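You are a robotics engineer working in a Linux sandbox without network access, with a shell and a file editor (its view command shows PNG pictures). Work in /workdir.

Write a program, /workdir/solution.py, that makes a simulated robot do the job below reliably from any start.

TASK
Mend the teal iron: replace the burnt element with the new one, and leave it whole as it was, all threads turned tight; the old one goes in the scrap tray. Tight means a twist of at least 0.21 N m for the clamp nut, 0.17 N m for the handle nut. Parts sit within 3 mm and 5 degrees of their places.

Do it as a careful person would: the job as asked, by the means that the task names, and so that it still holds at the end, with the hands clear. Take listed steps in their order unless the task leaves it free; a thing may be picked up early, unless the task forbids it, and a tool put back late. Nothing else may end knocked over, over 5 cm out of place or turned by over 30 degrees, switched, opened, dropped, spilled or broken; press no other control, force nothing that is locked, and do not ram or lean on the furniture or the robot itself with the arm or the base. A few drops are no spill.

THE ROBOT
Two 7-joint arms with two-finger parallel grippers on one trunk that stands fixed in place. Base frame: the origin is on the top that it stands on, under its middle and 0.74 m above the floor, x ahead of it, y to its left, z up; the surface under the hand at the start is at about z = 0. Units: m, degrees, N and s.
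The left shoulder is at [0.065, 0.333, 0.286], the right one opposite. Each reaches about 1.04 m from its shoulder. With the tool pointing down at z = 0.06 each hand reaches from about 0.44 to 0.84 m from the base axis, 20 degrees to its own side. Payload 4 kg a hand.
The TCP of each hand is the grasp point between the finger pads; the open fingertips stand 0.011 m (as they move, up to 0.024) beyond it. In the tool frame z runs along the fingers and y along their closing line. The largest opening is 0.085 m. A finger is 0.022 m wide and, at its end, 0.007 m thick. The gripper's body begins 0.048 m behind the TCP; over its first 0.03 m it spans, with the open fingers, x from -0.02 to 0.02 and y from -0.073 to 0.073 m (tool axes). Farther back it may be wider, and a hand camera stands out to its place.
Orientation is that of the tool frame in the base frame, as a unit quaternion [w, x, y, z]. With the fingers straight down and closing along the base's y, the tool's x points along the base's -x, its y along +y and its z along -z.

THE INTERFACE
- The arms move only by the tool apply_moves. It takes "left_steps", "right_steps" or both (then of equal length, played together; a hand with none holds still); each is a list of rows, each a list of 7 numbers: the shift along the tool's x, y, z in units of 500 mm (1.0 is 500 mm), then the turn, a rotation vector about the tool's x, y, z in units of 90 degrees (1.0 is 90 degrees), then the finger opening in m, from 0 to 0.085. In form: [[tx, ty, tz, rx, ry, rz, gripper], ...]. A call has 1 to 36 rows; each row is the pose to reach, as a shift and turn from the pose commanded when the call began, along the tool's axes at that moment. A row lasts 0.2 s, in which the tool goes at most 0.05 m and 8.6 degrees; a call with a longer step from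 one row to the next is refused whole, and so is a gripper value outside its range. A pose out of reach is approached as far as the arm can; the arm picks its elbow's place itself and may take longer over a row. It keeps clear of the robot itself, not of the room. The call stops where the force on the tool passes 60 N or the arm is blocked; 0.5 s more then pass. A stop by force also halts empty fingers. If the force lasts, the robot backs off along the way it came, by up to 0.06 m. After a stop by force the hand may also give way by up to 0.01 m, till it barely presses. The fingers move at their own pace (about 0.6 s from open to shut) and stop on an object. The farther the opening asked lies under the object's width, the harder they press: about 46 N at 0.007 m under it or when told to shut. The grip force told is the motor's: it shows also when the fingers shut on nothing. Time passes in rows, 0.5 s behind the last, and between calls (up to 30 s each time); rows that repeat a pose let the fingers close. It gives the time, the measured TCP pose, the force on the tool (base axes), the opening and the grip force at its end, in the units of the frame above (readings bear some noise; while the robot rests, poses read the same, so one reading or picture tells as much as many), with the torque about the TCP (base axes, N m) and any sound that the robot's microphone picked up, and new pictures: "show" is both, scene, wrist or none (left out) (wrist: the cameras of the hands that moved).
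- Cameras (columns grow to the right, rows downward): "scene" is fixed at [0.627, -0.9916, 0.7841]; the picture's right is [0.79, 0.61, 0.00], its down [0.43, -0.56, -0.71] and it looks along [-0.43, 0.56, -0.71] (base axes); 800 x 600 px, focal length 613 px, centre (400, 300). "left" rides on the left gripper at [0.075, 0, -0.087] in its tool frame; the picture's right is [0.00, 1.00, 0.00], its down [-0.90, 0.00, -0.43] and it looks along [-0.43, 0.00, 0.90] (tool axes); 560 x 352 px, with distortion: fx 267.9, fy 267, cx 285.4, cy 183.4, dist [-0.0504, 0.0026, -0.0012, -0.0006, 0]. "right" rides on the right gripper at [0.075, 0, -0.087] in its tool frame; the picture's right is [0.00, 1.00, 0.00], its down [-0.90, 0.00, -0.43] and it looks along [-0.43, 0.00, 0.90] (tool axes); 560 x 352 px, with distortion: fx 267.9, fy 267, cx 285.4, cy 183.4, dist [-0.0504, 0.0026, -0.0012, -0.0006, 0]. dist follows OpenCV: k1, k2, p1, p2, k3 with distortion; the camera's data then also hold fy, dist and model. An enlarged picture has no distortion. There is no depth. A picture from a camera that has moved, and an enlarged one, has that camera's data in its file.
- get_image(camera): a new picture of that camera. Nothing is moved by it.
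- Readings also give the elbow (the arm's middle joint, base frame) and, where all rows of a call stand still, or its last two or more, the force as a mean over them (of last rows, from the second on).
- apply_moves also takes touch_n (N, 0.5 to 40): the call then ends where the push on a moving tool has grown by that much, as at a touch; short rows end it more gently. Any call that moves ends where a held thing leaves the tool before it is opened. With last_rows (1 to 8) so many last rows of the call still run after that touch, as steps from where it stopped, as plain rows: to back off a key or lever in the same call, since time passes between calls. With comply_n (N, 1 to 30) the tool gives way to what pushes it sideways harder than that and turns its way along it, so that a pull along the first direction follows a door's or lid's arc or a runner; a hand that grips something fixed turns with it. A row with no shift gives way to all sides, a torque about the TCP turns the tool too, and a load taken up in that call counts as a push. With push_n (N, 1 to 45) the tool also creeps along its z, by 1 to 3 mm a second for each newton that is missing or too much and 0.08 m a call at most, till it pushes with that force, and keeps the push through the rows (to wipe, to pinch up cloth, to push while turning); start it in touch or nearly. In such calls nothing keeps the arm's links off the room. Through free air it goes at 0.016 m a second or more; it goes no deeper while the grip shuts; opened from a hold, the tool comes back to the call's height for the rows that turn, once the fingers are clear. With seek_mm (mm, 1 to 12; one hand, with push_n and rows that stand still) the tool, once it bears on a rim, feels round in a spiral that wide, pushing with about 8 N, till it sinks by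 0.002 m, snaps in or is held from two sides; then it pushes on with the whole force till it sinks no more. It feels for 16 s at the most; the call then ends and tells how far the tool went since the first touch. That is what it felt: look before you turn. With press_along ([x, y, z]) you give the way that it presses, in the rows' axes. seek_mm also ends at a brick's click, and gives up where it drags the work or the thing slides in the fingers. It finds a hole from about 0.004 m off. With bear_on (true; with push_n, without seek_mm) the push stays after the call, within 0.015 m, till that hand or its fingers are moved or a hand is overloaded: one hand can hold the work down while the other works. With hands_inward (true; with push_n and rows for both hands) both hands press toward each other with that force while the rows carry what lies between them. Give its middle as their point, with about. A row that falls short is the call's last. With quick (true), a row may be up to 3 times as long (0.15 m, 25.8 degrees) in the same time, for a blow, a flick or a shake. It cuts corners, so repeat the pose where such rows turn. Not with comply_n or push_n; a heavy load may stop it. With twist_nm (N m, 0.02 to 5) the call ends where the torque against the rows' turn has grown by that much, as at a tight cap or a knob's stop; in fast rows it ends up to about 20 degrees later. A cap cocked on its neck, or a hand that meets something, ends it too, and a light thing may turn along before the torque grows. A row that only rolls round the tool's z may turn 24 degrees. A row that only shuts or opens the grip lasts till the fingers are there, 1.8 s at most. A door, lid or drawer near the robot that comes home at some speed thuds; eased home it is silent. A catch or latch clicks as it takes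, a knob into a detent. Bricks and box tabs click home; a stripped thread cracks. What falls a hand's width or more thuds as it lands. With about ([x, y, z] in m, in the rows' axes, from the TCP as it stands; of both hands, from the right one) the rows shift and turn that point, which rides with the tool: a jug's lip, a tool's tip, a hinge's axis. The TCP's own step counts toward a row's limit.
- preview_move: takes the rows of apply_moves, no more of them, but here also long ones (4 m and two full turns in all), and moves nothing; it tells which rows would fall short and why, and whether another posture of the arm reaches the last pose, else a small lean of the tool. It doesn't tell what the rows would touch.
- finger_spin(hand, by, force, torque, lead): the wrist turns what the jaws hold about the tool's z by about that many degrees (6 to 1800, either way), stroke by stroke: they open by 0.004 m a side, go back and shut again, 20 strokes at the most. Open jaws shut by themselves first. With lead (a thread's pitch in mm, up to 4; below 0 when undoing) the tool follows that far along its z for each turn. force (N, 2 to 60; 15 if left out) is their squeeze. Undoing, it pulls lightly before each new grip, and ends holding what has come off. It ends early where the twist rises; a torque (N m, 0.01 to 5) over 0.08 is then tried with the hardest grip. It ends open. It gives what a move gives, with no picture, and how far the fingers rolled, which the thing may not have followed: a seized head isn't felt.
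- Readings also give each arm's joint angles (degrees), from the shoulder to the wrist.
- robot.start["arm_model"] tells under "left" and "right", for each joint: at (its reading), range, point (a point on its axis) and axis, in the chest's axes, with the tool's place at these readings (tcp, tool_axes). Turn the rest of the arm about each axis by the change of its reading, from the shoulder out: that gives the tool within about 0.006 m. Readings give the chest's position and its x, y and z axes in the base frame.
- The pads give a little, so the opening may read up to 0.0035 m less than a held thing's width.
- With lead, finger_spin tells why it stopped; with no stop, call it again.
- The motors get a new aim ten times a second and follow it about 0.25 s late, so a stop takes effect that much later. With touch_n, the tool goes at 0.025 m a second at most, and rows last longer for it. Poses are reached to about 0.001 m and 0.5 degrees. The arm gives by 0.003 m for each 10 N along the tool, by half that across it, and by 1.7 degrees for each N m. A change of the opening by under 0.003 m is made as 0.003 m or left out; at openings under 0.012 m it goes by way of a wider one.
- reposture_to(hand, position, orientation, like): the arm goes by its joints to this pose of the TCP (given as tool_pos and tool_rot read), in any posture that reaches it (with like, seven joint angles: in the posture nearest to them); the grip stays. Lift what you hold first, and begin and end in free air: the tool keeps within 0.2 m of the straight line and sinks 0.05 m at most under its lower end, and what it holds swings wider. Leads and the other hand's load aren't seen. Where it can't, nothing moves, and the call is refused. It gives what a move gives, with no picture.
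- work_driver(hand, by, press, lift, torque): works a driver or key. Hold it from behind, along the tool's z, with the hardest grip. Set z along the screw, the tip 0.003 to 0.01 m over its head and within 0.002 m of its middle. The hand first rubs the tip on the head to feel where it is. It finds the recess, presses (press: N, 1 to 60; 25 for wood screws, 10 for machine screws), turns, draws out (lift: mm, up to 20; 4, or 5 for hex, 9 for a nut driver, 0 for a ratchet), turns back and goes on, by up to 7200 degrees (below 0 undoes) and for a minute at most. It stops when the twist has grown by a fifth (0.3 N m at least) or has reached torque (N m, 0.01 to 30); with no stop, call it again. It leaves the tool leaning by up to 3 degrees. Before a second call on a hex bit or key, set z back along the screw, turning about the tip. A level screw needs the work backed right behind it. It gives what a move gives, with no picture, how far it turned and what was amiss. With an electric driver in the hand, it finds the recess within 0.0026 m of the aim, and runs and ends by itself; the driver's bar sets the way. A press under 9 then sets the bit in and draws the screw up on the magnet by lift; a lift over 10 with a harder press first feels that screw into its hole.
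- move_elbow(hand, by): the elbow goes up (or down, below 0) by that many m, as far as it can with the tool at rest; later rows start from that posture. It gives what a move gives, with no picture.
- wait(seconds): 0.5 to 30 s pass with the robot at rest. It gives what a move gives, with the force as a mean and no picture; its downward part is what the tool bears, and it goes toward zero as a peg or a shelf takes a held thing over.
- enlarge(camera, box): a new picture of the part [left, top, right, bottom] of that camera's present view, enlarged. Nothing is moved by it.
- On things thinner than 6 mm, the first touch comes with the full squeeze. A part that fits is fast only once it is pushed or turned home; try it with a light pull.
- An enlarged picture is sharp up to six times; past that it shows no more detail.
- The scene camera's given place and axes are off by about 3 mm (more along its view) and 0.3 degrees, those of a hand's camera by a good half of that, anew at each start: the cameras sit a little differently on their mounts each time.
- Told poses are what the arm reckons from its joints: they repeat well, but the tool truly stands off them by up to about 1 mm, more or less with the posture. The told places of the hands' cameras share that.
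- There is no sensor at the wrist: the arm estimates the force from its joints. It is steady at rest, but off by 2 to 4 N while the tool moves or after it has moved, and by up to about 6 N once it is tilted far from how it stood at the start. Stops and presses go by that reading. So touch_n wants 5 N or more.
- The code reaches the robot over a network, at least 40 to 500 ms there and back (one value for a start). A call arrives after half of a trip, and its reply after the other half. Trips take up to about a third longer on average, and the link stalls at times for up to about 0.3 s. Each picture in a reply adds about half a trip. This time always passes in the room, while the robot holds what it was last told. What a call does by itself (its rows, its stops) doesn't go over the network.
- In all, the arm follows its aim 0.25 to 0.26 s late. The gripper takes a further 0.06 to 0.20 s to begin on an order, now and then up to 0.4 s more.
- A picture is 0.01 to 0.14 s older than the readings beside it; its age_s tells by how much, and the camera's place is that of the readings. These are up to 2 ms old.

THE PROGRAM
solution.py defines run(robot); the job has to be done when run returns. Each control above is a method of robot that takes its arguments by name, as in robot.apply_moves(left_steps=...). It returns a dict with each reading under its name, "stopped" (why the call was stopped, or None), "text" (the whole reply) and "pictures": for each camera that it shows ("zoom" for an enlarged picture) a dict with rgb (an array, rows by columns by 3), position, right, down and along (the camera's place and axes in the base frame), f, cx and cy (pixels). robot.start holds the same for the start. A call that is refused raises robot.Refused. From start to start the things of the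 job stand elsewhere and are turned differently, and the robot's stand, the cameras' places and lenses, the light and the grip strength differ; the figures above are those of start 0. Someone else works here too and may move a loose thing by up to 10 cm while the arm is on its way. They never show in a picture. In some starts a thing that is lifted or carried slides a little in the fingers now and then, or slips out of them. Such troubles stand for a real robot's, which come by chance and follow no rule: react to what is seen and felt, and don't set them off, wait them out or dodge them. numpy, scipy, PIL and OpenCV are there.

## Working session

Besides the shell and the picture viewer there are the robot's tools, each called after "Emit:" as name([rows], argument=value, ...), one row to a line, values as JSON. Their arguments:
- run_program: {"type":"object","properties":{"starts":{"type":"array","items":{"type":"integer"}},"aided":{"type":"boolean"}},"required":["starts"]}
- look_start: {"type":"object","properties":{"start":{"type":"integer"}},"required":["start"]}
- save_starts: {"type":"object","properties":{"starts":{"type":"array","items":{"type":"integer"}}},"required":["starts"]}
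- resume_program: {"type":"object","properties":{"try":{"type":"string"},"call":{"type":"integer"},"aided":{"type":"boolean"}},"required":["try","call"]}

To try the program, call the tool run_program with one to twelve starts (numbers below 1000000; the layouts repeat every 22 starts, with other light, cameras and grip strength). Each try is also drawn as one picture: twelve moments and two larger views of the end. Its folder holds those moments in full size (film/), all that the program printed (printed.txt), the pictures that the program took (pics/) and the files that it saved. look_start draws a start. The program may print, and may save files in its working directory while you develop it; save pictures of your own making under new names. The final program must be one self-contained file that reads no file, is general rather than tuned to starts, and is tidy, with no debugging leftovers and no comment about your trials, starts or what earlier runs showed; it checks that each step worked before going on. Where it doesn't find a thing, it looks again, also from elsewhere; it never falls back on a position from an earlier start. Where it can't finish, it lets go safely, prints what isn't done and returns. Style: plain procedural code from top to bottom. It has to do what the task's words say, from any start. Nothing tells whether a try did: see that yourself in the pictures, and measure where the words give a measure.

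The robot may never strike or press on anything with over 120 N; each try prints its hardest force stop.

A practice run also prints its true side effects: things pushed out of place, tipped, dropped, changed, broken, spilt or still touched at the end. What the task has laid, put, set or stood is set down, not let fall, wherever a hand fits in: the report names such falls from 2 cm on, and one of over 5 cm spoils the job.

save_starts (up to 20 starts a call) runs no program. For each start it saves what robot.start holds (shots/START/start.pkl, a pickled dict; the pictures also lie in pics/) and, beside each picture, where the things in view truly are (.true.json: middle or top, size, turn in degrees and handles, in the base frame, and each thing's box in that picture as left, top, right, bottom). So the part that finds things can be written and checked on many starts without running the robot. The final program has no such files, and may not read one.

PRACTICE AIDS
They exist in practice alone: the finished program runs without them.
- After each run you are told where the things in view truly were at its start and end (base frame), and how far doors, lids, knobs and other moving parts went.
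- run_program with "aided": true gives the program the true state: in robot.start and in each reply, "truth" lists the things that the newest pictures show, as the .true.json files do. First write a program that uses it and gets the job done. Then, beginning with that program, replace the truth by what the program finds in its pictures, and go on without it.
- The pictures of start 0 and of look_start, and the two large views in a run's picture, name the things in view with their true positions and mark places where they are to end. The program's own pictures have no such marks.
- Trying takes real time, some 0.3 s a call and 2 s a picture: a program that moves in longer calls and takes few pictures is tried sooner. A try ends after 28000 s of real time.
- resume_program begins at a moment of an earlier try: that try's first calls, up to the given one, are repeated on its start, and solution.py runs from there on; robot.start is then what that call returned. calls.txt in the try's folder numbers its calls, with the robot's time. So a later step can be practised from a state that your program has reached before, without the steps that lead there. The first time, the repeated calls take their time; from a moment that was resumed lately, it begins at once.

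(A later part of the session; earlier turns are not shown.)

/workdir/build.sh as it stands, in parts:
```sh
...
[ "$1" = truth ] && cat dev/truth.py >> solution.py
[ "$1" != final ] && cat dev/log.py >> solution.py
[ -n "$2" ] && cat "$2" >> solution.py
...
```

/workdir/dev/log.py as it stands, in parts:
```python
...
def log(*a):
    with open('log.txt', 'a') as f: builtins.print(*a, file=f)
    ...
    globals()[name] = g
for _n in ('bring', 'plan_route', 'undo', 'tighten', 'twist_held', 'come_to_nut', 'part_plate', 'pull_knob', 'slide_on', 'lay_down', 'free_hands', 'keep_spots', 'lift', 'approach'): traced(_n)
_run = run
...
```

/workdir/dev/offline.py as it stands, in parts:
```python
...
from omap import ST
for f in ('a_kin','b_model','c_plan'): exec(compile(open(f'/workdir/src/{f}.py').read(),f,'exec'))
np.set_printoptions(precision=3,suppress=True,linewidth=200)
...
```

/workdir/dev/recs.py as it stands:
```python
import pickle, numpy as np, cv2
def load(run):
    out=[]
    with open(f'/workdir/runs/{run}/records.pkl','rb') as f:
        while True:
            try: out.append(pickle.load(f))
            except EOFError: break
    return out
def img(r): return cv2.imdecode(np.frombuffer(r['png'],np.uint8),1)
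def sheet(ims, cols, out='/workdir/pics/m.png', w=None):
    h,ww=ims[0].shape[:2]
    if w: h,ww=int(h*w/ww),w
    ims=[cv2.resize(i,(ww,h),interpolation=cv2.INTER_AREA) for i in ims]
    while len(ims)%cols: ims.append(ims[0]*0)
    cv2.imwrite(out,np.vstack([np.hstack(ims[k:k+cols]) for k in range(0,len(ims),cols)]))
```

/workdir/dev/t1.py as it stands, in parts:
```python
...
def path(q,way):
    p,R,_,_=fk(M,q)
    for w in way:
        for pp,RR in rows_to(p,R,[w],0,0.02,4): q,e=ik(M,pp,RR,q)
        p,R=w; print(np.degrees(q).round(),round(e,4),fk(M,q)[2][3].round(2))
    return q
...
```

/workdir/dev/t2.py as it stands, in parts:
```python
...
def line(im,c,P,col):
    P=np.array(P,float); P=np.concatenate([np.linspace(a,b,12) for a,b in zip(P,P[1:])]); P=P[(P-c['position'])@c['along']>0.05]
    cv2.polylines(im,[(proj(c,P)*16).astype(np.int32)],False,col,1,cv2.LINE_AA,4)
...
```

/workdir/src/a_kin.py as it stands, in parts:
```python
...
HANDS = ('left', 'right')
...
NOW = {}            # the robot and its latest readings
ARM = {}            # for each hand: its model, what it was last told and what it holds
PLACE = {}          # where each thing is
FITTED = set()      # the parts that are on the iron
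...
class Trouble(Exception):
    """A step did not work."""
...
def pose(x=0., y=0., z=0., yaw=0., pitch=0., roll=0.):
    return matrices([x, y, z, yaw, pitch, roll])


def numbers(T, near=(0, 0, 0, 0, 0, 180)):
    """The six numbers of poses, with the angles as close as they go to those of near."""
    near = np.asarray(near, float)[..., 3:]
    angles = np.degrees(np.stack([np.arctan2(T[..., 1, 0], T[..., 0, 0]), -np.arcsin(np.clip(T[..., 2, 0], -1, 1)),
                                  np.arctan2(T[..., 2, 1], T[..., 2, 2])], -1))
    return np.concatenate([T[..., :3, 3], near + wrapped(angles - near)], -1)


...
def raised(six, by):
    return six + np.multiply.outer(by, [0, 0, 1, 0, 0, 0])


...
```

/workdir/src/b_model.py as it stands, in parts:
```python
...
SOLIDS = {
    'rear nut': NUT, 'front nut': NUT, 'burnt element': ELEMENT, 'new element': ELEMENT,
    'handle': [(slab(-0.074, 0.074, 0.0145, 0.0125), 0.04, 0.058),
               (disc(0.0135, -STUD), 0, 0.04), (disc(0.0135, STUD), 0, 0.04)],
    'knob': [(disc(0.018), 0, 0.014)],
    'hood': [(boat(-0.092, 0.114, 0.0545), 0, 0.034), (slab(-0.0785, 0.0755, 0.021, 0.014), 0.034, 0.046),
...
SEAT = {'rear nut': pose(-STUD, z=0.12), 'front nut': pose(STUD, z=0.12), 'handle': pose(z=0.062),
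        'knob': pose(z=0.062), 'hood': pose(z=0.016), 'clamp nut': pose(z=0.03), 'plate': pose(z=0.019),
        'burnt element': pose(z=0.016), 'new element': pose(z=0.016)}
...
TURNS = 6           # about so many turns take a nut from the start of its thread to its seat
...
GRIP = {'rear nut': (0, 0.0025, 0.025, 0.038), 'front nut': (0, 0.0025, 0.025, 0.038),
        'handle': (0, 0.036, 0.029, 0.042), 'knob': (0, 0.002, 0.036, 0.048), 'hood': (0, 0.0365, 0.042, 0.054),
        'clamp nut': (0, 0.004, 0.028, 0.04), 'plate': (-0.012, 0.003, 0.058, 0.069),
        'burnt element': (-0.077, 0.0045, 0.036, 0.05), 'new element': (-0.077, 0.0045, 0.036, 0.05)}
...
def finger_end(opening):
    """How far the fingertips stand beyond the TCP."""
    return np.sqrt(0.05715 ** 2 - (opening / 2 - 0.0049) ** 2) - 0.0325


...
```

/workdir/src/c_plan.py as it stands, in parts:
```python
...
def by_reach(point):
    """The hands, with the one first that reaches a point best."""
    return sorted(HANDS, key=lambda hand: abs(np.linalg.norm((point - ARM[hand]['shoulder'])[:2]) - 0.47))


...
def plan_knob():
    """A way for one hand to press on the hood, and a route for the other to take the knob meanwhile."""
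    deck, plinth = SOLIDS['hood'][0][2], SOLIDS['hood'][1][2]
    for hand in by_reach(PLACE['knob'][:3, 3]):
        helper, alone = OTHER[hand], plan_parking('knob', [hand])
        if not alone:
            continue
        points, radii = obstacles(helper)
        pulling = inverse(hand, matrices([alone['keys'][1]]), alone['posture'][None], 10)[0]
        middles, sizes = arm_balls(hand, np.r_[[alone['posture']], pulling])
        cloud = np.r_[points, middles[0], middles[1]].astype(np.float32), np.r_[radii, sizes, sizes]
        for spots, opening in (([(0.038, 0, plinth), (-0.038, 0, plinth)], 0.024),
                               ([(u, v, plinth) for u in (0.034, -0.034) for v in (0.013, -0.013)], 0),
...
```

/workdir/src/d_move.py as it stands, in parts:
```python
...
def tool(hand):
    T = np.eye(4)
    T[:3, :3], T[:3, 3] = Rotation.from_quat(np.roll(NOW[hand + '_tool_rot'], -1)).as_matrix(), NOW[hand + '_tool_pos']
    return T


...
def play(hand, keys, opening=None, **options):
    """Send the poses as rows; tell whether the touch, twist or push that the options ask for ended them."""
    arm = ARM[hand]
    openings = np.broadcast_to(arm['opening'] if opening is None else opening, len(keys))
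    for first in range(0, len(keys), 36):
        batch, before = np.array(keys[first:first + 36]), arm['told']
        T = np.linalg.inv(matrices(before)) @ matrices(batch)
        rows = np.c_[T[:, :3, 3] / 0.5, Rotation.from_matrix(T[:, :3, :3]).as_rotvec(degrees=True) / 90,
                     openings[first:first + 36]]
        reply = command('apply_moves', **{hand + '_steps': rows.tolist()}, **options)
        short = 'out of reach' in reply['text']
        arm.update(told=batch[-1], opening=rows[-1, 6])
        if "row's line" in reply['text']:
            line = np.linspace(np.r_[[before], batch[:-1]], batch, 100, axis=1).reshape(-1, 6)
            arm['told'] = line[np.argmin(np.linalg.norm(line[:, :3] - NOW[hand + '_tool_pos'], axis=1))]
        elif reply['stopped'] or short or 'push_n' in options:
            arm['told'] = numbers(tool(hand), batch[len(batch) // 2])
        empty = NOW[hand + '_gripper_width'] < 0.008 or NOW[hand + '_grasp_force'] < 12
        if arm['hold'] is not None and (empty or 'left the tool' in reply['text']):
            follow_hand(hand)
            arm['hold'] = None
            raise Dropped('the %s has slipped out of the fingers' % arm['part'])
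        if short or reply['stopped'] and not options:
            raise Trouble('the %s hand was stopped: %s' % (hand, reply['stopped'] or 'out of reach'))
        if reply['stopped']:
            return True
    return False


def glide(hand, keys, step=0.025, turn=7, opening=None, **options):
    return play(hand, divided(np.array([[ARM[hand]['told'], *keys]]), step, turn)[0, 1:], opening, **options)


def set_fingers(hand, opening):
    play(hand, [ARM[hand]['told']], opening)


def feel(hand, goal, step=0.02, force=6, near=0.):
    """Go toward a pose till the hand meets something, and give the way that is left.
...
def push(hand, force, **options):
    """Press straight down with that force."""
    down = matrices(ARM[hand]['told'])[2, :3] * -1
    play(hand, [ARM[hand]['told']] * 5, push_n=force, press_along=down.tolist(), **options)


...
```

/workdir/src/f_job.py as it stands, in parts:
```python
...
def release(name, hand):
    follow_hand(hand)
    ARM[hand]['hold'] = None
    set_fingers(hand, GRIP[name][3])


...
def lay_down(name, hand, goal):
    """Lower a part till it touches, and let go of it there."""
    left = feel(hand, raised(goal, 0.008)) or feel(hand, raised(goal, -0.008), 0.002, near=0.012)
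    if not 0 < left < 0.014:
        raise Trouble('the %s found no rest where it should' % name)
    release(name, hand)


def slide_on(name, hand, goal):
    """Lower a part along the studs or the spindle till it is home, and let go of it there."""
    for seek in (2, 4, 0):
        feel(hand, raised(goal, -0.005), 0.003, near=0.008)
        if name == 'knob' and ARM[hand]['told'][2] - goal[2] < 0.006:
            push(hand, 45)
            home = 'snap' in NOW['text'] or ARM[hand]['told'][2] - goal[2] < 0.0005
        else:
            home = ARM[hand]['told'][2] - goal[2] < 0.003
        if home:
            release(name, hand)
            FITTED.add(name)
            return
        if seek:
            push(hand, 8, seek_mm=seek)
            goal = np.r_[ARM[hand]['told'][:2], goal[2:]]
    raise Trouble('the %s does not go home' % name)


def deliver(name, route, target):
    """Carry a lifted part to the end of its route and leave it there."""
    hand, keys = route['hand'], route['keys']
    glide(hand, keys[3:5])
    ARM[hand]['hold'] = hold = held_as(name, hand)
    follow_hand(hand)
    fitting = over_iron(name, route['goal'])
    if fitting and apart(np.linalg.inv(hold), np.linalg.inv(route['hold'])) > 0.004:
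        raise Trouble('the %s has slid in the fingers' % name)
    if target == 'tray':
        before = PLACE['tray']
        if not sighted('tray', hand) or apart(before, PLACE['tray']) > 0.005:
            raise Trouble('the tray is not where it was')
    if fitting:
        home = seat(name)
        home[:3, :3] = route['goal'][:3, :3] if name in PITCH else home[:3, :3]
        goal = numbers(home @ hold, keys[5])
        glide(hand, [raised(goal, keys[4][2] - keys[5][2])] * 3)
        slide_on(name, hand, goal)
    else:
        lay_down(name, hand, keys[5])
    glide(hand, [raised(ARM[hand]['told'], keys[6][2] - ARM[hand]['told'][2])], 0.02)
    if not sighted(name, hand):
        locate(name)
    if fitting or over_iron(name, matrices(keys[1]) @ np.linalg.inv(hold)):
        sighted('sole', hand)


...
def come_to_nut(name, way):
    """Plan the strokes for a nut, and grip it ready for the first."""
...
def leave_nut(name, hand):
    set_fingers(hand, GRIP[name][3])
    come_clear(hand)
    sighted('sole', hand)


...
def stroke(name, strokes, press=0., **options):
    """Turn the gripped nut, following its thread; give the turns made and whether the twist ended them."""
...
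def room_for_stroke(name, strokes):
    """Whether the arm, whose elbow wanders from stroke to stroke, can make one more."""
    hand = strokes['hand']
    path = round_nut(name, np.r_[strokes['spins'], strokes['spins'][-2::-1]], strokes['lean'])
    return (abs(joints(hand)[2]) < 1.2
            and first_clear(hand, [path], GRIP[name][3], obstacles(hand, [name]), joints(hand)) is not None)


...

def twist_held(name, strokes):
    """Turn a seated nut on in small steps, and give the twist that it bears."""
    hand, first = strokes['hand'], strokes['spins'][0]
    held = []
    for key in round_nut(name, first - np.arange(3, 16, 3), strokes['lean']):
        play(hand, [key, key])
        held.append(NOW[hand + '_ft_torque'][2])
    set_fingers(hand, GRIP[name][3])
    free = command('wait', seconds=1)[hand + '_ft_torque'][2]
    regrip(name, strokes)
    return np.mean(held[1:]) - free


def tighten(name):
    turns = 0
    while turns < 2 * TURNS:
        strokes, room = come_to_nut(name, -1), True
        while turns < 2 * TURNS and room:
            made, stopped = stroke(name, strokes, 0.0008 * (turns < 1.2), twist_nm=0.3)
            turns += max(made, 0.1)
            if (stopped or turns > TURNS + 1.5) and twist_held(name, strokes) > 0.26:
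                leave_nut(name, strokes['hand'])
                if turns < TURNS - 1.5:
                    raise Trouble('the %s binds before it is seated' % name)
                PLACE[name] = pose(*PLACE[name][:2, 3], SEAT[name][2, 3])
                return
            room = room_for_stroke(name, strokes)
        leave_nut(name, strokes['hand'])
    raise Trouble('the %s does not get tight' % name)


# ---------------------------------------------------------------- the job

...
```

View /workdir/runs/032_start12/film.png

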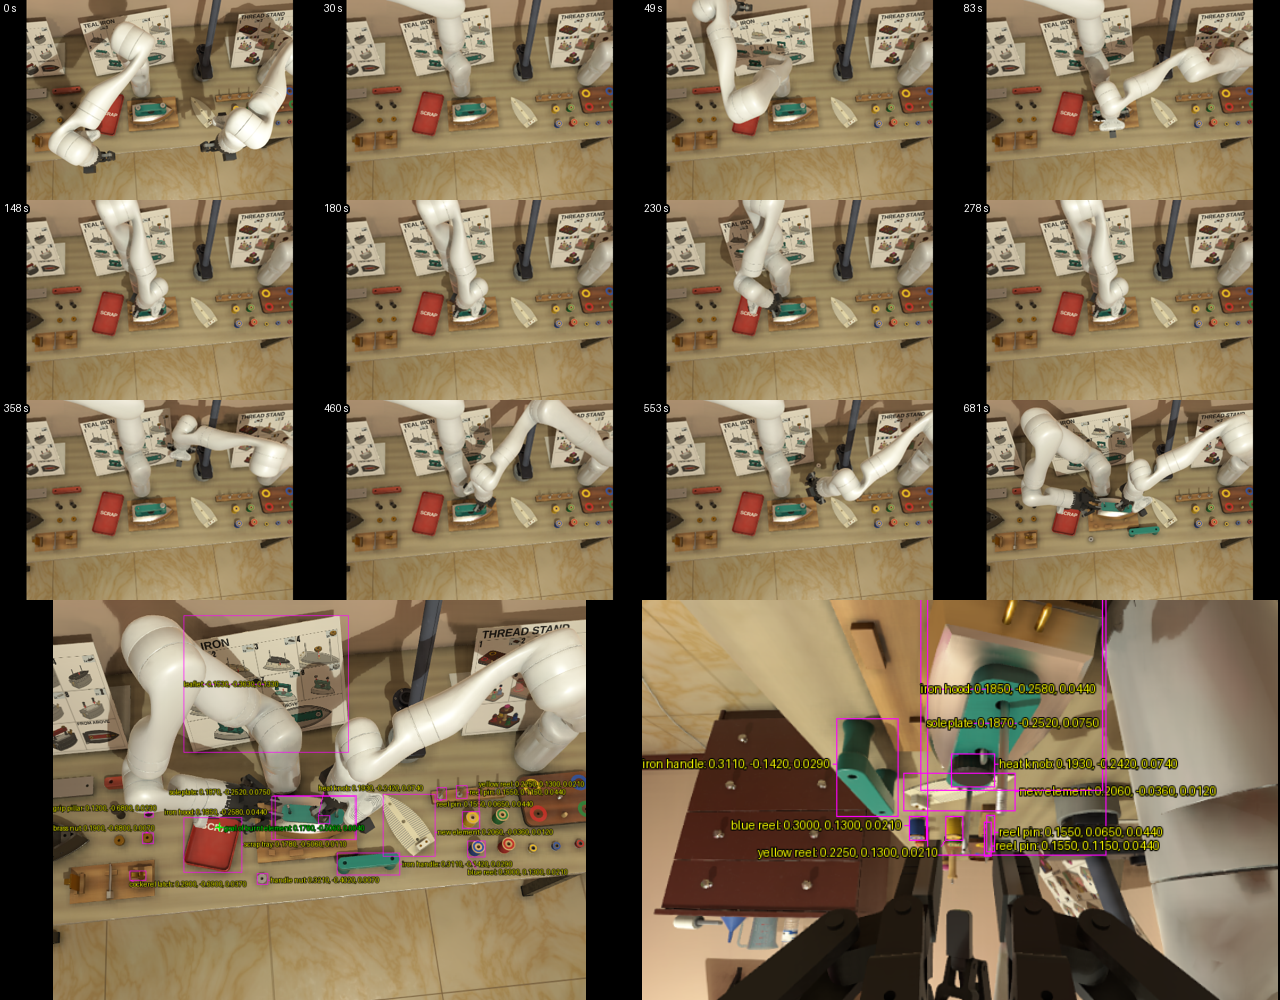

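```bash
cd /workdir; awk '/bring knob bench/{p=1} /bring hood bench/{p=0} p' runs/032_start3/log.txt | sed 's/q\[[^]]*\]//' | cut -c1-170 | tail -22; awk '/bring knob iron/{p=1} p' runs/032_start3/log.txt | sed 's/q\[[^]]*\]//' | cut -c1-220 | head -44; awk '/tighten clamp/{p=1} /bring hood iron/{p=0} p' runs/032_start3/log.txt | grep "twist\|->" | sed 's/q\[[^]]*\]//; s/p\[[^]]*\]//; s/F\[[^]]*\]//' | cut -c1-120 | tail -22
```

```text
174 [452] l apply5 {'push_n': 45, 'bear_on': True} p[0.4561, -0.2448, 0.0863] a[135.0, 47.0, 180.0] F[-9.7, 11.7, 37.6] T0.21 w0.0244   
## [452] approach knob
175 [454] r repos0 {'like': [-0.0, 32.0, 0.0, 92.0, -11.0, 67.0, -39.0]} p[0.4913, -0.2791, 0.1697] a[-45.0, 14.0, 180.0] F[-0.2, 0.0, -1.0] T0.06 w0.042   
176 [455] r apply1  p[0.492, -0.2794, 0.1699] a[-45.0, 14.0, 180.0] F[-0.5, 0.0, -0.3] T0.04 w0.048   
   truth knob [0.49, -0.277, 0.069] 134.0 0 off [ 1.2218 -0.2218  0.    ]
178 [456] r apply1  p[0.4927, -0.2805, 0.1705] a[-46.0, 14.0, 180.0] F[-0.3, -0.2, -0.4] T-0.05 w0.048   
179 [460] r apply5 {'touch_n': 6} p[0.4921, -0.28, 0.0889] a[-46.0, 14.0, 180.0] F[1.8, 0.2, -0.5] T0.26 w0.048   
180 [462] r apply1  p[0.4925, -0.2801, 0.0897] a[-46.0, 14.0, 180.0] F[1.1, 0.3, 1.2] T0.28 w0.036   
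181 [466] r apply18 {'touch_n': 36} p[0.4925, -0.2798, 0.1242] a[-46.0, 14.0, 180.0] F[1.8, -1.7, -1.0] T0.09 w0.036   ['heard: pop']
## [466] lift knob
182 [467] r apply1 {'touch_n': 10} p[0.4927, -0.2796, 0.1138] a[-46.0, 14.0, 180.0] F[0.4, 0.2, -1.0] T0.19 w0.036   
183 [469] l apply8  p[0.4107, -0.1978, 0.123] a[135.0, 43.0, 180.0] F[-0.5, 0.3, 0.1] T0.09 w0.0236   
184 [477] l repos0 {'like': [-10.0, 0.0, 0.0, 55.0, 0.0, 100.0, 0.0]} p[0.4426, 0.3963, 0.6061] a[10.0, -25.0, 180.0] F[0.2, -0.8, 1.8] T0.0 w0.0236   
185 [479] r apply8  p[0.4643, -0.4185, 0.1132] a[-0.0, 14.0, 180.0] F[2.5, 0.2, -0.3] T0.03 w0.036   
>> held knob slide [ 0.6  0.4 -0. ] tilt 1 yaw 1 w 0.036
## [479] lay_down knob right
187 [483] r apply4 {'touch_n': 6} p[0.4642, -0.4181, 0.035] a[-0.0, 14.0, 180.0] F[2.7, -0.2, -1.2] T0.16 w0.036   
188 [485] r apply9 {'touch_n': 6} p[0.4644, -0.4183, 0.0274] a[0.0, 14.0, 180.0] F[1.7, -0.2, -0.7] T0.22 w0.036  row 8 (right hand): TOUCH 
189 [486] r apply1  p[0.4645, -0.4183, 0.0273] a[0.0, 14.0, 180.0] F[1.9, -0.3, -0.8] T0.21 w0.0476   
190 [488] r apply8  p[0.4643, -0.4186, 0.1706] a[0.0, 14.0, 180.0] F[1.2, -0.4, 1.3] T0.08 w0.0476   
   truth knob [0.461, -0.418, 0.007] -179.0 0 off [ 0.5058  0.3559 -0.2982]
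   truth sole [0.481, -0.268, 0.07] 135.0 0 off [-0.8631  1.1346  0.    ]
## [1155] bring knob iron
## [1155] plan_route knob iron
   -> 0.1s {'keys': [[0.463, -0.418, 0.026, 181.0, -6.0, 180.0], [0.491, -0.278, 0.088, 134.0, -6.0, 180.0]], 'cost': 1.735}
## [1155] approach knob
497 [1159] r repos0 {'like': [-43.0, 36.0, -50.0, 98.0, 29.0, 67.0, 165.0]} p[0.4631, -0.4182, 0.1699] a[-179.0, -6.0, 180.0] F[-0.5, -1.3, -0.8] T0.02 w0.0544   
498 [1160] r apply1  p[0.4632, -0.418, 0.1699] a[-179.0, -6.0, 180.0] F[-0.3, -1.5, -0.8] T0.0 w0.0488   
   truth knob [0.461, -0.418, 0.007] -179.0 0 off [0. 0. 0.]
500 [1161] r apply1  p[0.4632, -0.4179, 0.1699] a[-179.0, -6.0, 180.0] F[-0.4, -1.5, -0.9] T0.02 w0.0488   
501 [1167] r apply8 {'touch_n': 6} p[0.4623, -0.4178, 0.0256] a[-179.0, -6.0, 180.0] F[0.8, 0.5, 0.6] T0.21 w0.0484   
502 [1169] r apply1  p[0.4623, -0.4179, 0.0258] a[-179.0, -6.0, 180.0] F[0.8, 0.4, 0.9] T0.2 w0.036   
## [1169] lift knob
503 [1173] r apply5 {'touch_n': 10} p[0.4622, -0.4176, 0.1123] a[-179.0, -6.0, 180.0] F[0.4, 0.6, -2.0] T0.12 w0.036   
504 [1175] r apply8  p[0.4909, -0.2783, 0.1121] a[134.0, -6.0, 180.0] F[0.1, -1.2, -1.1] T0.0 w0.0356   
>> held knob slide [ 0.   0.2 -1.1] tilt 0 yaw -11 w 0.0356
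506 [1177] r apply3  p[0.4908, -0.2783, 0.112] a[134.0, -6.0, 180.0] F[0.6, -0.8, -1.0] T0.07 w0.0356   
## [1177] slide_on knob right
507 [1179] r apply10 {'touch_n': 6} p[0.4906, -0.2786, 0.0889] a[134.0, -6.0, 180.0] F[-0.4, -0.2, 0.9] T0.2 w0.0356  row 10 (right hand): TOUCH 
508 [1181] r apply5 {'push_n': 45} p[0.4912, -0.2783, 0.0853] a[134.0, -5.0, 180.0] F[-10.3, -2.9, 42.6] T0.14 w0.0356   
509 [1183] r apply1  p[0.4911, -0.2782, 0.0868] a[134.0, -5.0, 180.0] F[0.1, -0.5, -1.8] T0.01 w0.0484   
510 [1184] r apply5  p[0.4914, -0.2792, 0.1506] a[134.0, -6.0, 180.0] F[1.4, 1.1, -2.5] T0.13 w0.0484   
   truth knob [0.49, -0.277, 0.071] 122.0 0 off [-0.2974  0.2842  4.8705]
   truth sole [0.482, -0.269, 0.07] 134.0 0 off [0. 0. 0.]
## [1184] bring handle iron
## [1184] plan_route handle iron
   -> 0.1s {'keys': [[0.377, -0.347, 0.06, 135.0, 0.0, 180.0], [0.49, -0.277, 0.122, 134.0, 0.0, 180.0]], 'cost': 0.021}
## [1184] approach handle
513 [1187] r repos0 {'like': [-3.0, 12.0, 0.0, 121.0, -0.0, 46.0, 138.0]} p[0.3769, -0.3472, 0.1706] a[135.0, -0.0, 180.0] F[-0.5, 1.0, 0.8] T0.12 w0.0484   
514 [1188] r apply1  p[0.377, -0.3472, 0.1702] a[135.0, 0.0, 180.0] F[0.1, 0.1, 0.3] T0.07 w0.0424   
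   truth handle [0.377, -0.347, 0.029] 135.0 0 off [0. 0. 0.]
516 [1189] r apply1  p[0.377, -0.3472, 0.1701] a[135.0, 0.0, 180.0] F[0.0, 0.1, 0.1] T0.08 w0.0424   
517 [1194] r apply6 {'touch_n': 6} p[0.377, -0.3469, 0.0596] a[135.0, 0.0, 180.0] F[0.1, 1.1, -1.2] T0.18 w0.0424   
518 [1196] r apply1  p[0.3769, -0.3469, 0.0598] a[135.0, 0.0, 180.0] F[-0.3, 1.8, -1.3] T0.17 w0.0288   
## [1196] lift handle
519 [1199] r apply8 {'touch_n': 10} p[0.3763, -0.347, 0.1234] a[135.0, 0.0, 180.0] F[2.6, -0.1, 1.6] T0.0 w0.0  row 4 (right hand): the held thing left the tool 
>> PRINT the handle has slipped out of the fingers
## [1199] free_hands
520 [1200] r apply1  p[0.3764, -0.347, 0.1234] a[135.0, 0.0, 180.0] F[2.8, 0.0, 1.7] T0.0 w0.012   
521 [1201] r apply4  p[0.3759, -0.3466, 0.1834] a[135.0, 0.0, 180.0] F[0.1, -2.0, -1.9] T0.0 w0.012   
522 [1204] r repos0 {'like': [-6.0, 8.0, 0.0, 108.0, -5.0, 74.0, 157.0]} p[0.352, -0.3331, 0.2593] a[150.0, -10.0, 180.0] F[0.5, -0.3, -1.5] T0.06 w0.012   
523 [1204] r apply1  p[0.3521, -0.3331, 0.2592] a[150.0, -10.0, 180.0] F[0.5, -0.3, -1.6] T0.06 w0.012   
   truth handle [0.388, -0.328, 0.018] 135.0 81 off [ 11.5438  18.9349 -63.5623]
>> TUMBLED handle {'name': 'iron handle', 'centre': [0.388, -0.328, 0.018], 'size': [0.148, 0.029, 0.058], 'yaw': 135.0, 'tilt': 81, 'foot_top_z': [0.0, 0.037]}
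Traceback (most recent call last):
  File "solution.py", line 1063, in bring
400 [997] r apply8 {'twist_nm': 0.3}  a[-106.0, 0.0, 180.0]  T0.14 w0.0272   
402 [1004] r apply8 {'twist_nm': 0.3}  a[-105.0, 0.0, 180.0]  T0.09 w0.0272   
404 [1010] r apply8 {'twist_nm': 0.3}  a[-105.0, 0.0, 180.0]  T0.08 w0.0272   
406 [1014] r apply8 {'twist_nm': 0.3}  a[-1.0, 0.0, 180.0]  T-0.35 w0.0272  row 3 (right hand): the torque grew by the a
## [1017] twist_held clamp nut
   -> 0.0s 0.16000000000000003
426 [1044] r apply8 {'twist_nm': 0.3}  a[12.0, -0.0, 180.0]  T-0.01 w0.0272  row 2 (right hand): the torque grew by the 
## [1046] twist_held clamp nut
   -> 0.0s 0.21000000000000002
436 [1057] r apply8 {'twist_nm': 0.3}  a[-2.0, 0.0, 180.0]  T-0.24 w0.0272  row 3 (right hand): the torque grew by the a
## [1060] twist_held clamp nut
   -> 0.0s 0.18000000000000005
446 [1071] r apply8 {'twist_nm': 0.3}  a[13.0, -0.0, 180.0]  T-0.14 w0.028  row 2 (right hand): the torque grew by the a
## [1073] twist_held clamp nut
   -> 0.0s 0.13999999999999999
456 [1084] r apply8 {'twist_nm': 0.3}  a[-14.0, 0.0, 180.0]  T0.02 w0.0276  row 3 (right hand): the torque grew by the a
## [1087] twist_held clamp nut
   -> 0.0s 0.21750000000000003
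466 [1099] r apply8 {'twist_nm': 0.3}  a[-105.0, 0.0, 180.0]  T0.8 w0.0272   
468 [1104] r apply8 {'twist_nm': 0.3}  a[12.0, 0.0, 180.0]  T-0.11 w0.0276  row 2 (right hand): the torque grew by the a
## [1106] twist_held clamp nut
   -> 0.0s 0.3424999999999999
```

```bash
cd /workdir; awk '/tighten clamp/{p=1} /bring hood iron/{p=0} p' runs/032_start3/log.txt | sed 's/q\[[^]]*\]//; s/p\[[^]]*\]//; s/, -\?0.0, 180.0\]//; s/(right hand): the torque grew by the amount asked//' | cut -c1-100 | sed -n '/^404 /,$p' | paste - - | column -t -s$'\t' | cut -c1-200; python - <<'E'
import sys; sys.path.insert(0,'dev')
from recs import *
ims=[]
for run in ('032_start3','028_start0','028_start4'):
    R=load(run)
    ims+=[img(r) for r in R if r['name']=='knob' and r['kind'] in('sight','held')][-4:]
sheet(ims,4,w=400)
E
```

```text
bash: column: command not found
```

View /workdir/pics/m.png

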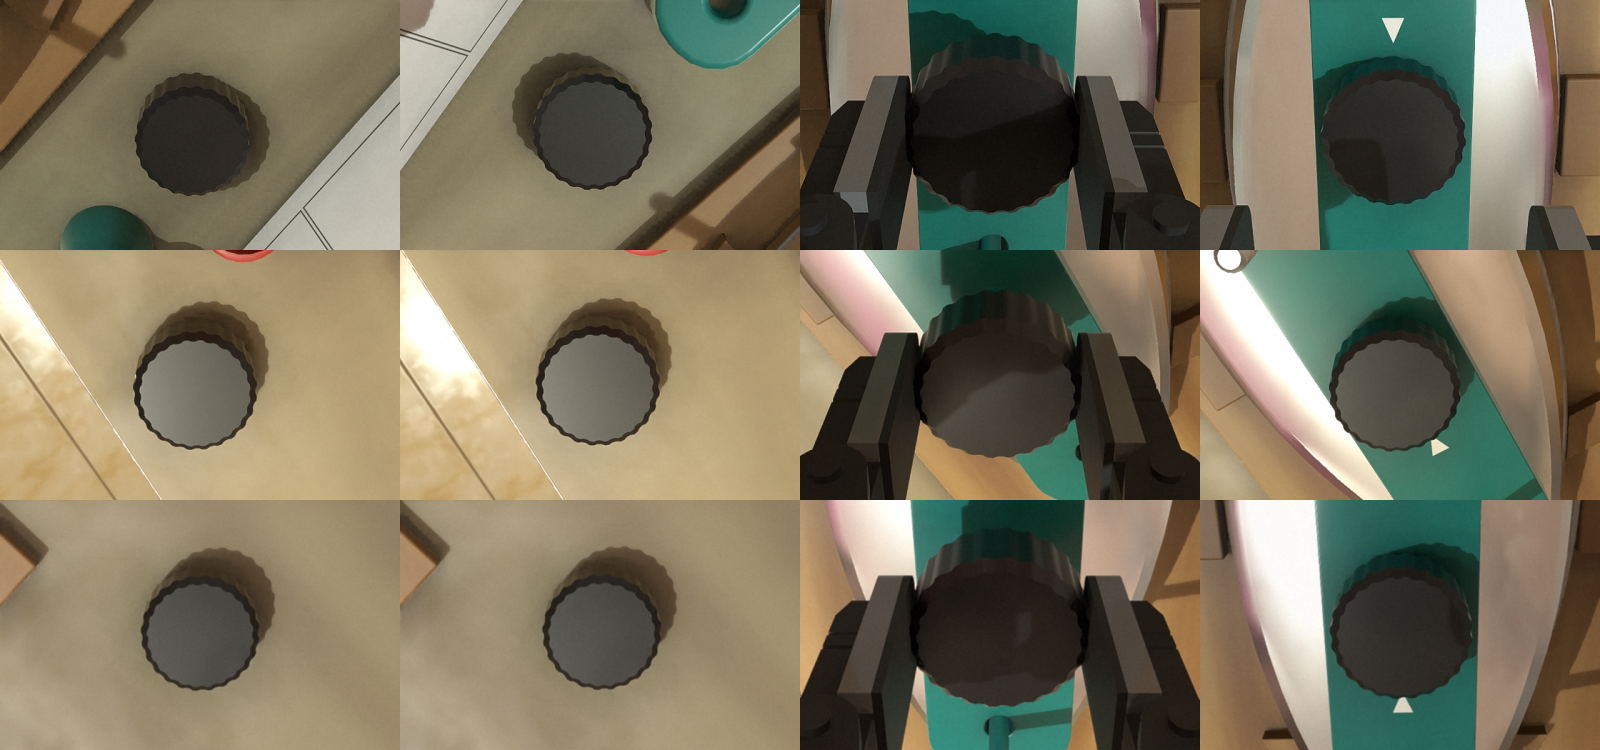

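```bash
cd /workdir; awk '/tighten clamp/{p=1} /bring hood iron/{p=0} p' runs/032_start3/log.txt | sed 's/q\[[^]]*\]//; s/p\[[^]]*\]//; s/, -\?0.0, 180.0\]//; s/(right hand): the torque grew by the amount asked//; s/F\[[^]]*\]//; s/ \[[0-9]*\] r//; s/  */ /g' | cut -c1-60 | sed -n '/^402 /,$p' | paste - - - | cut -c1-200; grep -h "twist\|finger_" runs/02[2345]_start4/log.txt | sed 's/q\[[^]]*\]//' | cut -c1-330 | tail -8
```

```text
402 apply8 {'twist_nm': 0.3} a[-105.0 T0.09 w0.0272 	403 apply9 a[15.0 T0.1 w0.0272 	404 apply8 {'twist_nm': 0.3} a[-105.0 T0.08 w0.0272 
405 apply9 a[15.0 T0.2 w0.0272 	406 apply8 {'twist_nm': 0.3} a[-1.0 T-0.35 w0.0272 row 3 	407 apply4 a[16.0 T-0.03 w0.028 
## [1017] twist_held clamp nut	408 apply2 a[13.0 T0.32 w0.028 	409 apply2 a[10.0 T0.14 w0.028 
410 apply2 a[8.0 T0.31 w0.028 	411 apply2 a[4.0 T0.34 w0.0276 	412 apply2 a[1.0 T0.29 w0.0276 
413 apply1 a[1.0 T0.12 w0.0404 	414 wait0 {'seconds': 1} a[1.0 T0.11 w0.0404 	415 apply4 a[16.0 T0.22 w0.0276 
 -> 0.0s 0.16000000000000003	416 apply1 a[16.0 T0.13 w0.0408 	417 apply6 a[16.0 T0.12 w0.0408 
 truth sole [0.481, -0.269, 0.07] 134.0 0 off [-0.1369 -1.13	## [1030] come_to_nut clamp nut -1	419 repos0 {'like': [-50.0, 39.0, -79.0, 79.0, 50.0, 65.0, -
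420 repos0 {'like': [-10.0, 28.0, -25.0, 101.0, 14.0, 55.0, 	421 apply1 a[14.0 T0.1 w0.0408 	 truth clamp nut [0.489, -0.277, 0.036] -109.0 0 off [ 0. -1
423 apply1 a[14.0 T0.04 w0.0408 	424 apply6 {'touch_n': 6} a[14.0 T0.22 w0.0408 	425 apply1 a[14.0 T0.43 w0.028 
426 apply8 {'twist_nm': 0.3} a[12.0 T-0.01 w0.0272 row 2 	427 apply4 a[14.0 T0.34 w0.0276 	## [1046] twist_held clamp nut
428 apply2 a[12.0 T0.27 w0.0272 	429 apply2 a[9.0 T0.35 w0.0272 	430 apply2 a[6.0 T0.34 w0.0272 
431 apply2 a[3.0 T0.26 w0.0268 	432 apply2 a[0.0 T0.65 w0.0272 	433 apply1 a[-0.0 T0.19 w0.04 
434 wait0 {'seconds': 1} a[-0.0 T0.19 w0.04 	435 apply4 a[15.0 T0.34 w0.028 	 -> 0.0s 0.21000000000000002
436 apply8 {'twist_nm': 0.3} a[-2.0 T-0.24 w0.0272 row 3 	437 apply4 a[15.0 T-0.03 w0.028 	## [1060] twist_held clamp nut
438 apply2 a[12.0 T0.14 w0.028 	439 apply2 a[9.0 T0.65 w0.028 	440 apply2 a[6.0 T0.28 w0.028 
441 apply2 a[3.0 T0.21 w0.028 	442 apply2 a[0.0 T0.1 w0.0276 	443 apply1 a[-0.0 T0.12 w0.0404 
444 wait0 {'seconds': 1} a[-0.0 T0.13 w0.0404 	445 apply4 a[15.0 T0.33 w0.0276 	 -> 0.0s 0.18000000000000005
446 apply8 {'twist_nm': 0.3} a[13.0 T-0.14 w0.028 row 2 	447 apply4 a[15.0 T-0.14 w0.028 	## [1073] twist_held clamp nut
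448 apply2 a[12.0 T-0.02 w0.028 	449 apply2 a[10.0 T0.49 w0.028 	450 apply2 a[6.0 T0.38 w0.028 
451 apply2 a[3.0 T0.09 w0.028 	452 apply2 a[-0.0 T0.24 w0.0276 	453 apply1 a[-0.0 T0.17 w0.0404 
454 wait0 {'seconds': 1} a[-0.0 T0.16 w0.0404 	455 apply4 a[15.0 T-0.04 w0.0276 	 -> 0.0s 0.13999999999999999
456 apply8 {'twist_nm': 0.3} a[-14.0 T0.02 w0.0276 row 3 	457 apply5 a[15.0 T0.18 w0.0276 	## [1087] twist_held clamp nut
458 apply2 a[12.0 T0.61 w0.0276 	459 apply2 a[9.0 T0.45 w0.028 	460 apply2 a[6.0 T0.38 w0.028 
461 apply2 a[3.0 T0.42 w0.028 	462 apply2 a[-0.0 T0.34 w0.028 	463 apply1 a[-1.0 T0.16 w0.0396 
464 wait0 {'seconds': 1} a[-1.0 T0.18 w0.0396 	465 apply4 a[15.0 T0.26 w0.0276 	 -> 0.0s 0.21750000000000003
466 apply8 {'twist_nm': 0.3} a[-105.0 T0.8 w0.0272 	467 apply9 a[14.0 T0.16 w0.0276 	468 apply8 {'twist_nm': 0.3} a[12.0 T-0.11 w0.0276 row 2 
469 apply4 a[14.0 T0.13 w0.0276 	## [1106] twist_held clamp nut	470 apply2 a[12.0 T0.44 w0.0276 
471 apply2 a[9.0 T0.7 w0.0276 	472 apply2 a[6.0 T0.54 w0.028 	473 apply2 a[3.0 T0.47 w0.028 
474 apply2 a[-0.0 T0.34 w0.028 	475 apply1 a[-1.0 T0.16 w0.0396 	476 wait0 {'seconds': 1} a[-1.0 T0.17 w0.0396 
477 apply4 a[14.0 T0.23 w0.0272 	 -> 0.0s 0.3424999999999999	478 apply1 a[14.0 T0.06 w0.0404 
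479 apply6 a[14.0 T0.08 w0.0404 	 truth sole [0.482, -0.269, 0.07] 134.0 0 off [1. 0. 0.]	
117 [691.7] r apply_ {'twist_nm': 0.3} p[0.4888, -0.2777, 0.0581] F[-2.1, -2.7, 3.2] T[0.38, 0.22, 0.15] w0.0273 g45.1   
122 [700.5] r apply_ {'twist_nm': 0.3} p[0.4889, -0.2778, 0.0576] F[0.7, -2.9, 0.8] T[0.01, 0.12, 0.12] w0.0273 g44.9   
127 [708.4] r apply_ {'twist_nm': 0.3} p[0.4887, -0.2777, 0.0569] F[-0.5, -2.4, 0.7] T[0.04, 0.1, 0.16] w0.0273 g44.8   
132 [715.8] r apply_ {'twist_nm': 0.3} p[0.4888, -0.2776, 0.0562] F[-0.8, -1.4, 1.2] T[0.31, 0.22, 0.13] w0.0273 g45.0   
137 [723.5] r apply_ {'twist_nm': 0.3} p[0.489, -0.2773, 0.056] F[-3.2, -1.8, -1.0] T[0.43, -0.32, 0.23] w0.0273 g44.6   
142 [731.3] r apply_ {'twist_nm': 0.3} p[0.4888, -0.2778, 0.0558] F[-0.2, -2.7, 0.6] T[0.31, 0.16, 0.21] w0.0273 g44.6   
147 [739.0] r apply_ {'twist_nm': 0.3} p[0.489, -0.2773, 0.0554] F[-2.0, 0.4, 1.5] T[0.14, 0.14, 0.19] w0.0273 g44.7   
152 [745.8] r apply_ {'twist_nm': 0.3} p[0.489, -0.2768, 0.0545] F[1.5, 1.7, 0.2] T[0.15, -0.02, -0.18] w0.0268 g44.7  stopped in row 4 (right hand): the torque grew by the amount asked; the commanded pose is now the measured one 
```

```bash
cd /workdir; cat > dev/ed.py <<'E'
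A,B,C,D,E,F=['/workdir/src/'+n for n in ('a_kin.py','b_model.py','c_plan.py','d_move.py','e_see.py','f_job.py')]
def sub(path, old, new, count=1):
    s=open(path).read(); assert old in s, (path, old[:60]); open(path,'w').write(s.replace(old,new,count))
def cut(path, start, end, new=''):
    s=open(path).read(); a=s.index(start); b=s.index(end,a) if end else len(s); open(path,'w').write(s[:a]+new+s[b:])
E
python - <<'EOF'
import sys; sys.path.insert(0,'dev')
from ed import *
sub(D,"""            line = np.linspace(np.r_[[before], batch[:-1]], batch, 100, axis=1).reshape(-1, 6)
            arm['told'] = line[np.argmin(np.linalg.norm(line[:, :3] - NOW[hand + '_tool_pos'], axis=1))]
""","""            way = batch[-1] - before
            arm['told'] = before + way * ((NOW[hand + '_tool_pos'] - before[:3]) @ way[:3]) / (way[:3] @ way[:3] + 1e-12)
""")
sub(D,"""        if short or reply['stopped'] and not options:""","""        if 'left the tool' in reply['text'] and not options:
            return glide(hand, keys[-1:], opening=openings[-1])
        if short or reply['stopped'] and not options:""")
sub(C,"""    for hand in by_reach(PLACE['knob'][:3, 3]):
        helper,""","""    for hand in sorted(HANDS, key=lambda hand: np.linalg.norm(ARM[hand]['shoulder'] - PLACE['knob'][:3, 3])):
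        helper,""")
cut(F,"def slide_on","def deliver",'''def slide_on(name, hand, goal):
    """Lower a part along the studs or the spindle till it is home, and let go of it there."""
    for seek in (2, 4, 0):
        feel(hand, raised(goal, -0.005), 0.003, near=0.008)
        if ARM[hand]['told'][2] - goal[2] < (0.0055 if name == 'knob' else 0.003):
            release(name, hand)
            FITTED.add(name)
            return
        if seek:
            push(hand, 8, seek_mm=seek)
            goal = np.r_[ARM[hand]['told'][:2], goal[2:]]
    raise Trouble('the %s does not go home' % name)


def press_knob(hand):
    """Press the knob home with the shut fingers."""
    told = ARM[hand]['told']
    top = pose(*PLACE['knob'][:2, 3], SEAT['knob'][2, 3] + SOLIDS['knob'][0][2], *told[3:])
    goal = numbers(top @ pose(0.011 * np.clip(-told[4] / 5, -1, 1), z=-finger_end(0)), told)
    glide(hand, [raised(told, 0.028), raised(goal, 0.012)])
    set_fingers(hand, 0)
    for _ in range(3):
        feel(hand, raised(goal, -0.004), 0.002, near=0.01)
        before = tool(hand)[2, 3]
        push(hand, 45)
        home = 'snap' in NOW['text'] or 0.0012 < before - tool(hand)[2, 3] < 0.005 or before < goal[2] + 0.0005
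        glide(hand, [raised(goal, 0.012)])
        if home:
            return set_fingers(hand, GRIP['knob'][3])
    raise Trouble('the knob does not snap home')


''')
sub(F,"""        slide_on(name, hand, goal)
    else:
        lay_down(name, hand, keys[5])
    glide(hand, [raised(ARM[hand]['told'], keys[6][2] - ARM[hand]['told'][2])], 0.02)
""","""        slide_on(name, hand, goal)
        if name == 'knob':
            press_knob(hand)
    else:
        lay_down(name, hand, keys[5])
    glide(hand, [raised(ARM[hand]['told'], keys[6][2] - ARM[hand]['told'][2])], 0.02)
""")
cut(F,"def twist_held","# ---------------------------------------------------------------- the job",'''def tighten(name):
    """Run a nut down till three strokes in a row end at a twist well above the one asked for."""
    turns, stops = 0, 0
    while stops < 3 and turns < 2 * TURNS:
        strokes, room = come_to_nut(name, -1), True
        while stops < 3 and turns < 2 * TURNS and room:
            made, stopped = stroke(name, strokes, 0.0008 * (turns < 1.2), twist_nm=0.3 if turns < TURNS + 2 else 0.25)
            turns, stops = turns + made, stops + 1 if stopped else 0
            room = room_for_stroke(name, strokes)
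        leave_nut(name, strokes['hand'])
    if stops < 3 or turns < TURNS - 1.5:
        raise Trouble('the %s does not %s' % (name, 'get tight' if stops < 3 else 'run down its thread'))
    PLACE[name] = pose(*PLACE[name][:2, 3], SEAT[name][2, 3])


''')
sub('dev/log.py',"'twist_held', ","'press_knob', ")
EOF
cat dev/offline.py | cut -c1-200 | sed -n 1,87p
```

```text
import re,sys,time,json,pickle
sys.path.insert(0,'/workdir/dev')
from omap import ST
for f in ('a_kin','b_model','c_plan'): exec(compile(open(f'/workdir/src/{f}.py').read(),f,'exec'))
np.set_printoptions(precision=3,suppress=True,linewidth=200)
def setup(k):
    s=pickle.load(open(f'/workdir/shots/{k}/start.pkl','rb')); NOW.clear(); NOW.update(s); NOW['jitter']=0; NOW['backward']=False; PLACE.clear(); SPOT.clear(); WANTED.clear(); FITTED.clear()
    T={}
    for c in ('scene','left','right'):
        for t in json.load(open(f'/workdir/shots/{k}/pics/000_{c}.true.json'))['things']:
            if t['name']=='leaflet' and t['name'] in T and np.linalg.norm(np.array(t['centre'][:2])-ST[k][0])>np.linalg.norm(np.array(T['leaflet']['centre'][:2])-ST[k][0]): continue
            T[t['name']]=t
    PLACE['jig']=PLACE['sole']=PLACE['kits']=PLACE['backdrop']=pose(*ST[k][0],0,ST[k][1])
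    for n in list(SEAT)[:-1]: PLACE[n]=PLACE['sole']@SEAT[n]; FITTED.add(n)
    t=T['new element']; PLACE['new element']=pose(*t['centre'][:2],0,t['yaw'])@pose(-0.002)
    t=T.get('scrap tray',dict(top=(PLACE['jig']@pose(-0.22,0.0))[:3,3],yaw=ST[k][1])); PLACE['tray']=pose(*t.get('top',t.get('centre'))[:2],0,t['yaw']+90)
    t=T.get('leaflet'); 
    if t is None or np.linalg.norm(np.array(t['centre'][:2])-ST[k][0])>0.45: PLACE['leaflet']=PLACE['jig']@pose(-0.03,0.33)
    else: PLACE['leaflet']=pose(*t['centre'][:2],0,t['yaw'])
    for h in HANDS:
        ARM[h]=read_arm(s,h); ARM[h]['opening']=WIDE; ARM[h]['told']=numbers(forward(h,joints(h)[None])[0][0])
    for h in HANDS: ARM[h]['rest']=rest_posture(h)
DBG={}
def loc(T): 
    n=numbers(np.linalg.inv(PLACE['jig'])@T); return f'({n[0]:.2f},{n[1]:.2f},{n[3]:.0f})'
def goto(h,q,other=None):
    if other is None:
        o=OTHER[h]
        if np.abs(joints(o)-ARM[o]['rest']).max()>0.01:
            w=plan_travel(o,ARM[o]['rest'],obstacles(o,(),(joints(h),ARM[h]['opening']))); NOW[o+'_joint angles']=np.degrees(ARM[o]['rest']); ARM[o]['told']=numbers(forward(o,joints(o)[None])[0][0])
    DBG.update(h=h,q=q); w=plan_travel(h,q,obstacles(h,(),(joints(OTHER[h]),ARM[OTHER[h]]['opening']))); NOW[h+'_joint angles']=np.degrees(q); return len(w)
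def follow(h,keys):
    q=joints(h)[None]
    for T in matrices(divided(np.array([keys]))[0]): q=inverse(h,T[None],q,3)[0]
    NOW[h+'_joint angles']=np.degrees(q[0]); ARM[h]['told']=np.array(keys[-1])
def do(name,r,other=None):
    if not r: raise Trouble('no route '+name)
    n=goto(r['hand'],r['posture'],other); follow(r['hand'],r['keys']); PLACE[name]=r['goal']; ARM[r['hand']]['opening']=GRIP[name][3]
    (FITTED.add if over_iron(name,r['goal']) else FITTED.discard)(name)
    k=np.array(r['keys']); out.append(f"{name[:7]}:{r['hand'][0]}{'*'*(n-1)} l{-k[1,4]:.0f} t{k[5,3]-k[1,3]:.0f} z{(matrices(k[2])@np.linalg.inv(r['hold']))[2,3]:.2f}{'b' if np.abs(k[3]-(k[2]+k[4])/2)
def strokes(name,way):
    r=persistently(plan_strokes,name,way); h,q=r['hand'],r['posture']; keys=np.r_[r['keys'],round_nut(name,r['spins'],r['lean'])]; n=goto(h,q); follow(h,np.r_[keys,keys[::-1]]); out.append(f"[{name[:5
anyhand=lambda *a:persistently(plan_move,*a)
def draw(k):
    im=np.full((380,560,3),255,np.uint8); J=np.linalg.inv(PLACE['jig'])
    def dots(P,c):
        for u,v,z in moved(J,P):
            if z<0.3: cv2.circle(im,(int(280+u*620),int(250-v*620)),1,c,-1)
    for n,T in PLACE.items(): dots(moved(T,SKIN[n]),(0,0,0) if n in('kits','backdrop','leaflet') else (0,0,255) if n=='tray' else (0,160,0) if 'element' in n else (150,150,150))
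    for n,T in SPOT.items(): dots(moved(T,SKIN[n]),(255,0,0))
    dots(TRUNK,(200,0,200))
    for h in HANDS: dots(at_height(disc(0.046,*column(h)[0,:2]),0),(200,0,200))
    cv2.line(im,(0,int(250+0.18*620)),(560,int(250+0.18*620)),(0,0,0)); cv2.putText(im,str(k),(10,30),0,1,(0,0,255),2); cv2.imwrite(f'/tmp/plan{k:02d}.png',im)
if __name__=='__main__':
  for k in map(int,sys.argv[1:]):
    setup(k); out=[]; t0=time.time()
    try:
        g=[PLACE['sole']@SEAT['new element']]; r=without(list(SEAT)[:8],plan_move,'new element',g); r2=None if r else plan_staging('new element',g)
        if r2: out.append('STAGE'); do('new element',r2)
        elif not r: out.append('NO STAGING')
        keep_spots(); out.append(f'spots {time.time()-t0:.0f}s')
        for name in list(SEAT)[:7]:
            if name in PITCH: strokes(name,1); PLACE[name]=PLACE[name]@pose(z=0.007)
            if name=='plate': r=persistently(plan_shear); out.append('<shear '+(r['hand'][0]+str(numbers(np.linalg.inv(PLACE['sole'])@matrices(r['keys'][1])).round(3)) if r else 'NONE')+'>')
            if name=='knob':
                r=persistently(plan_knob); p=r['helper']; h=p['hand']; keys=p['keys']; ARM[h]['opening']=p['opening']
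                goto(h,p['posture']); follow(h,keys); out.append(f'<hold {h[0]} {loc(matrices(keys[1]))} l{-keys[1][4]:.0f} o{p["opening"]}>')
                goto(r['hand'],r['posture'],1); follow(r['hand'],r['keys'][:3]); follow(h,keys[::-1]); goto(h,ARM[h]['rest'],1); NOW[r['hand']+'_joint angles']=np.degrees(r['posture']); do(name,r)
            else: do(name,persistently(plan_parking,name))
        draw(k)
        for name,goals in (('burnt element',[PLACE['tray']@pose(z=TRAY_FLOOR,yaw=y)@pose(-0.002) for y in (0,180)]),('new element',[PLACE['sole']@SEAT['new element']])):
            r=anyhand(name,goals)
            if not r:
                r=plan_staging(name,goals)
                if r: out.append('LATE STAGE'); do(name,r); r=anyhand(name,goals)
            if not r: out.append(f'NO DIRECT {name} {loc(PLACE[name])}'); PLACE[name]=goals[0]; FITTED.discard(name) if 'burnt' in name else FITTED.add(name)
            else: do(name,r)
        for name in list(SEAT)[6::-1]:
            r=anyhand(name,[PLACE['sole']@SEAT[name]@pose(z=0.007*(name in PITCH))])
            if not r:
                g=[PLACE['sole']@SEAT[name]@pose(z=0.007*(name in PITCH))]; r=plan_staging(name,g)
                if r: out.append('LATE STAGE'); do(name,r); r=anyhand(name,g)
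            if not r: raise Trouble('no way back '+name)
            do(name,r)
            if name in PITCH: strokes(name,-1); PLACE[name]=PLACE['sole']@SEAT[name]
    except Trouble as e: draw(k); pickle.dump((dict(PLACE),set(FITTED),dict(SPOT),dict(NOW),{h:dict(ARM[h]) for h in HANDS},list(WANTED)),open(f'/tmp/st{k}.pkl','wb')); out.append('FAILED '+str(e)+(f"
    open(f'/tmp/off{k}.txt','w').write(' '.join(out)); print(k,f'{time.time()-t0:.0f}s',' '.join(o for o in out if o.startswith(('STAGE','NO','LATE','FAIL','<','new','spots','burnt')) or re.search(r'l
```

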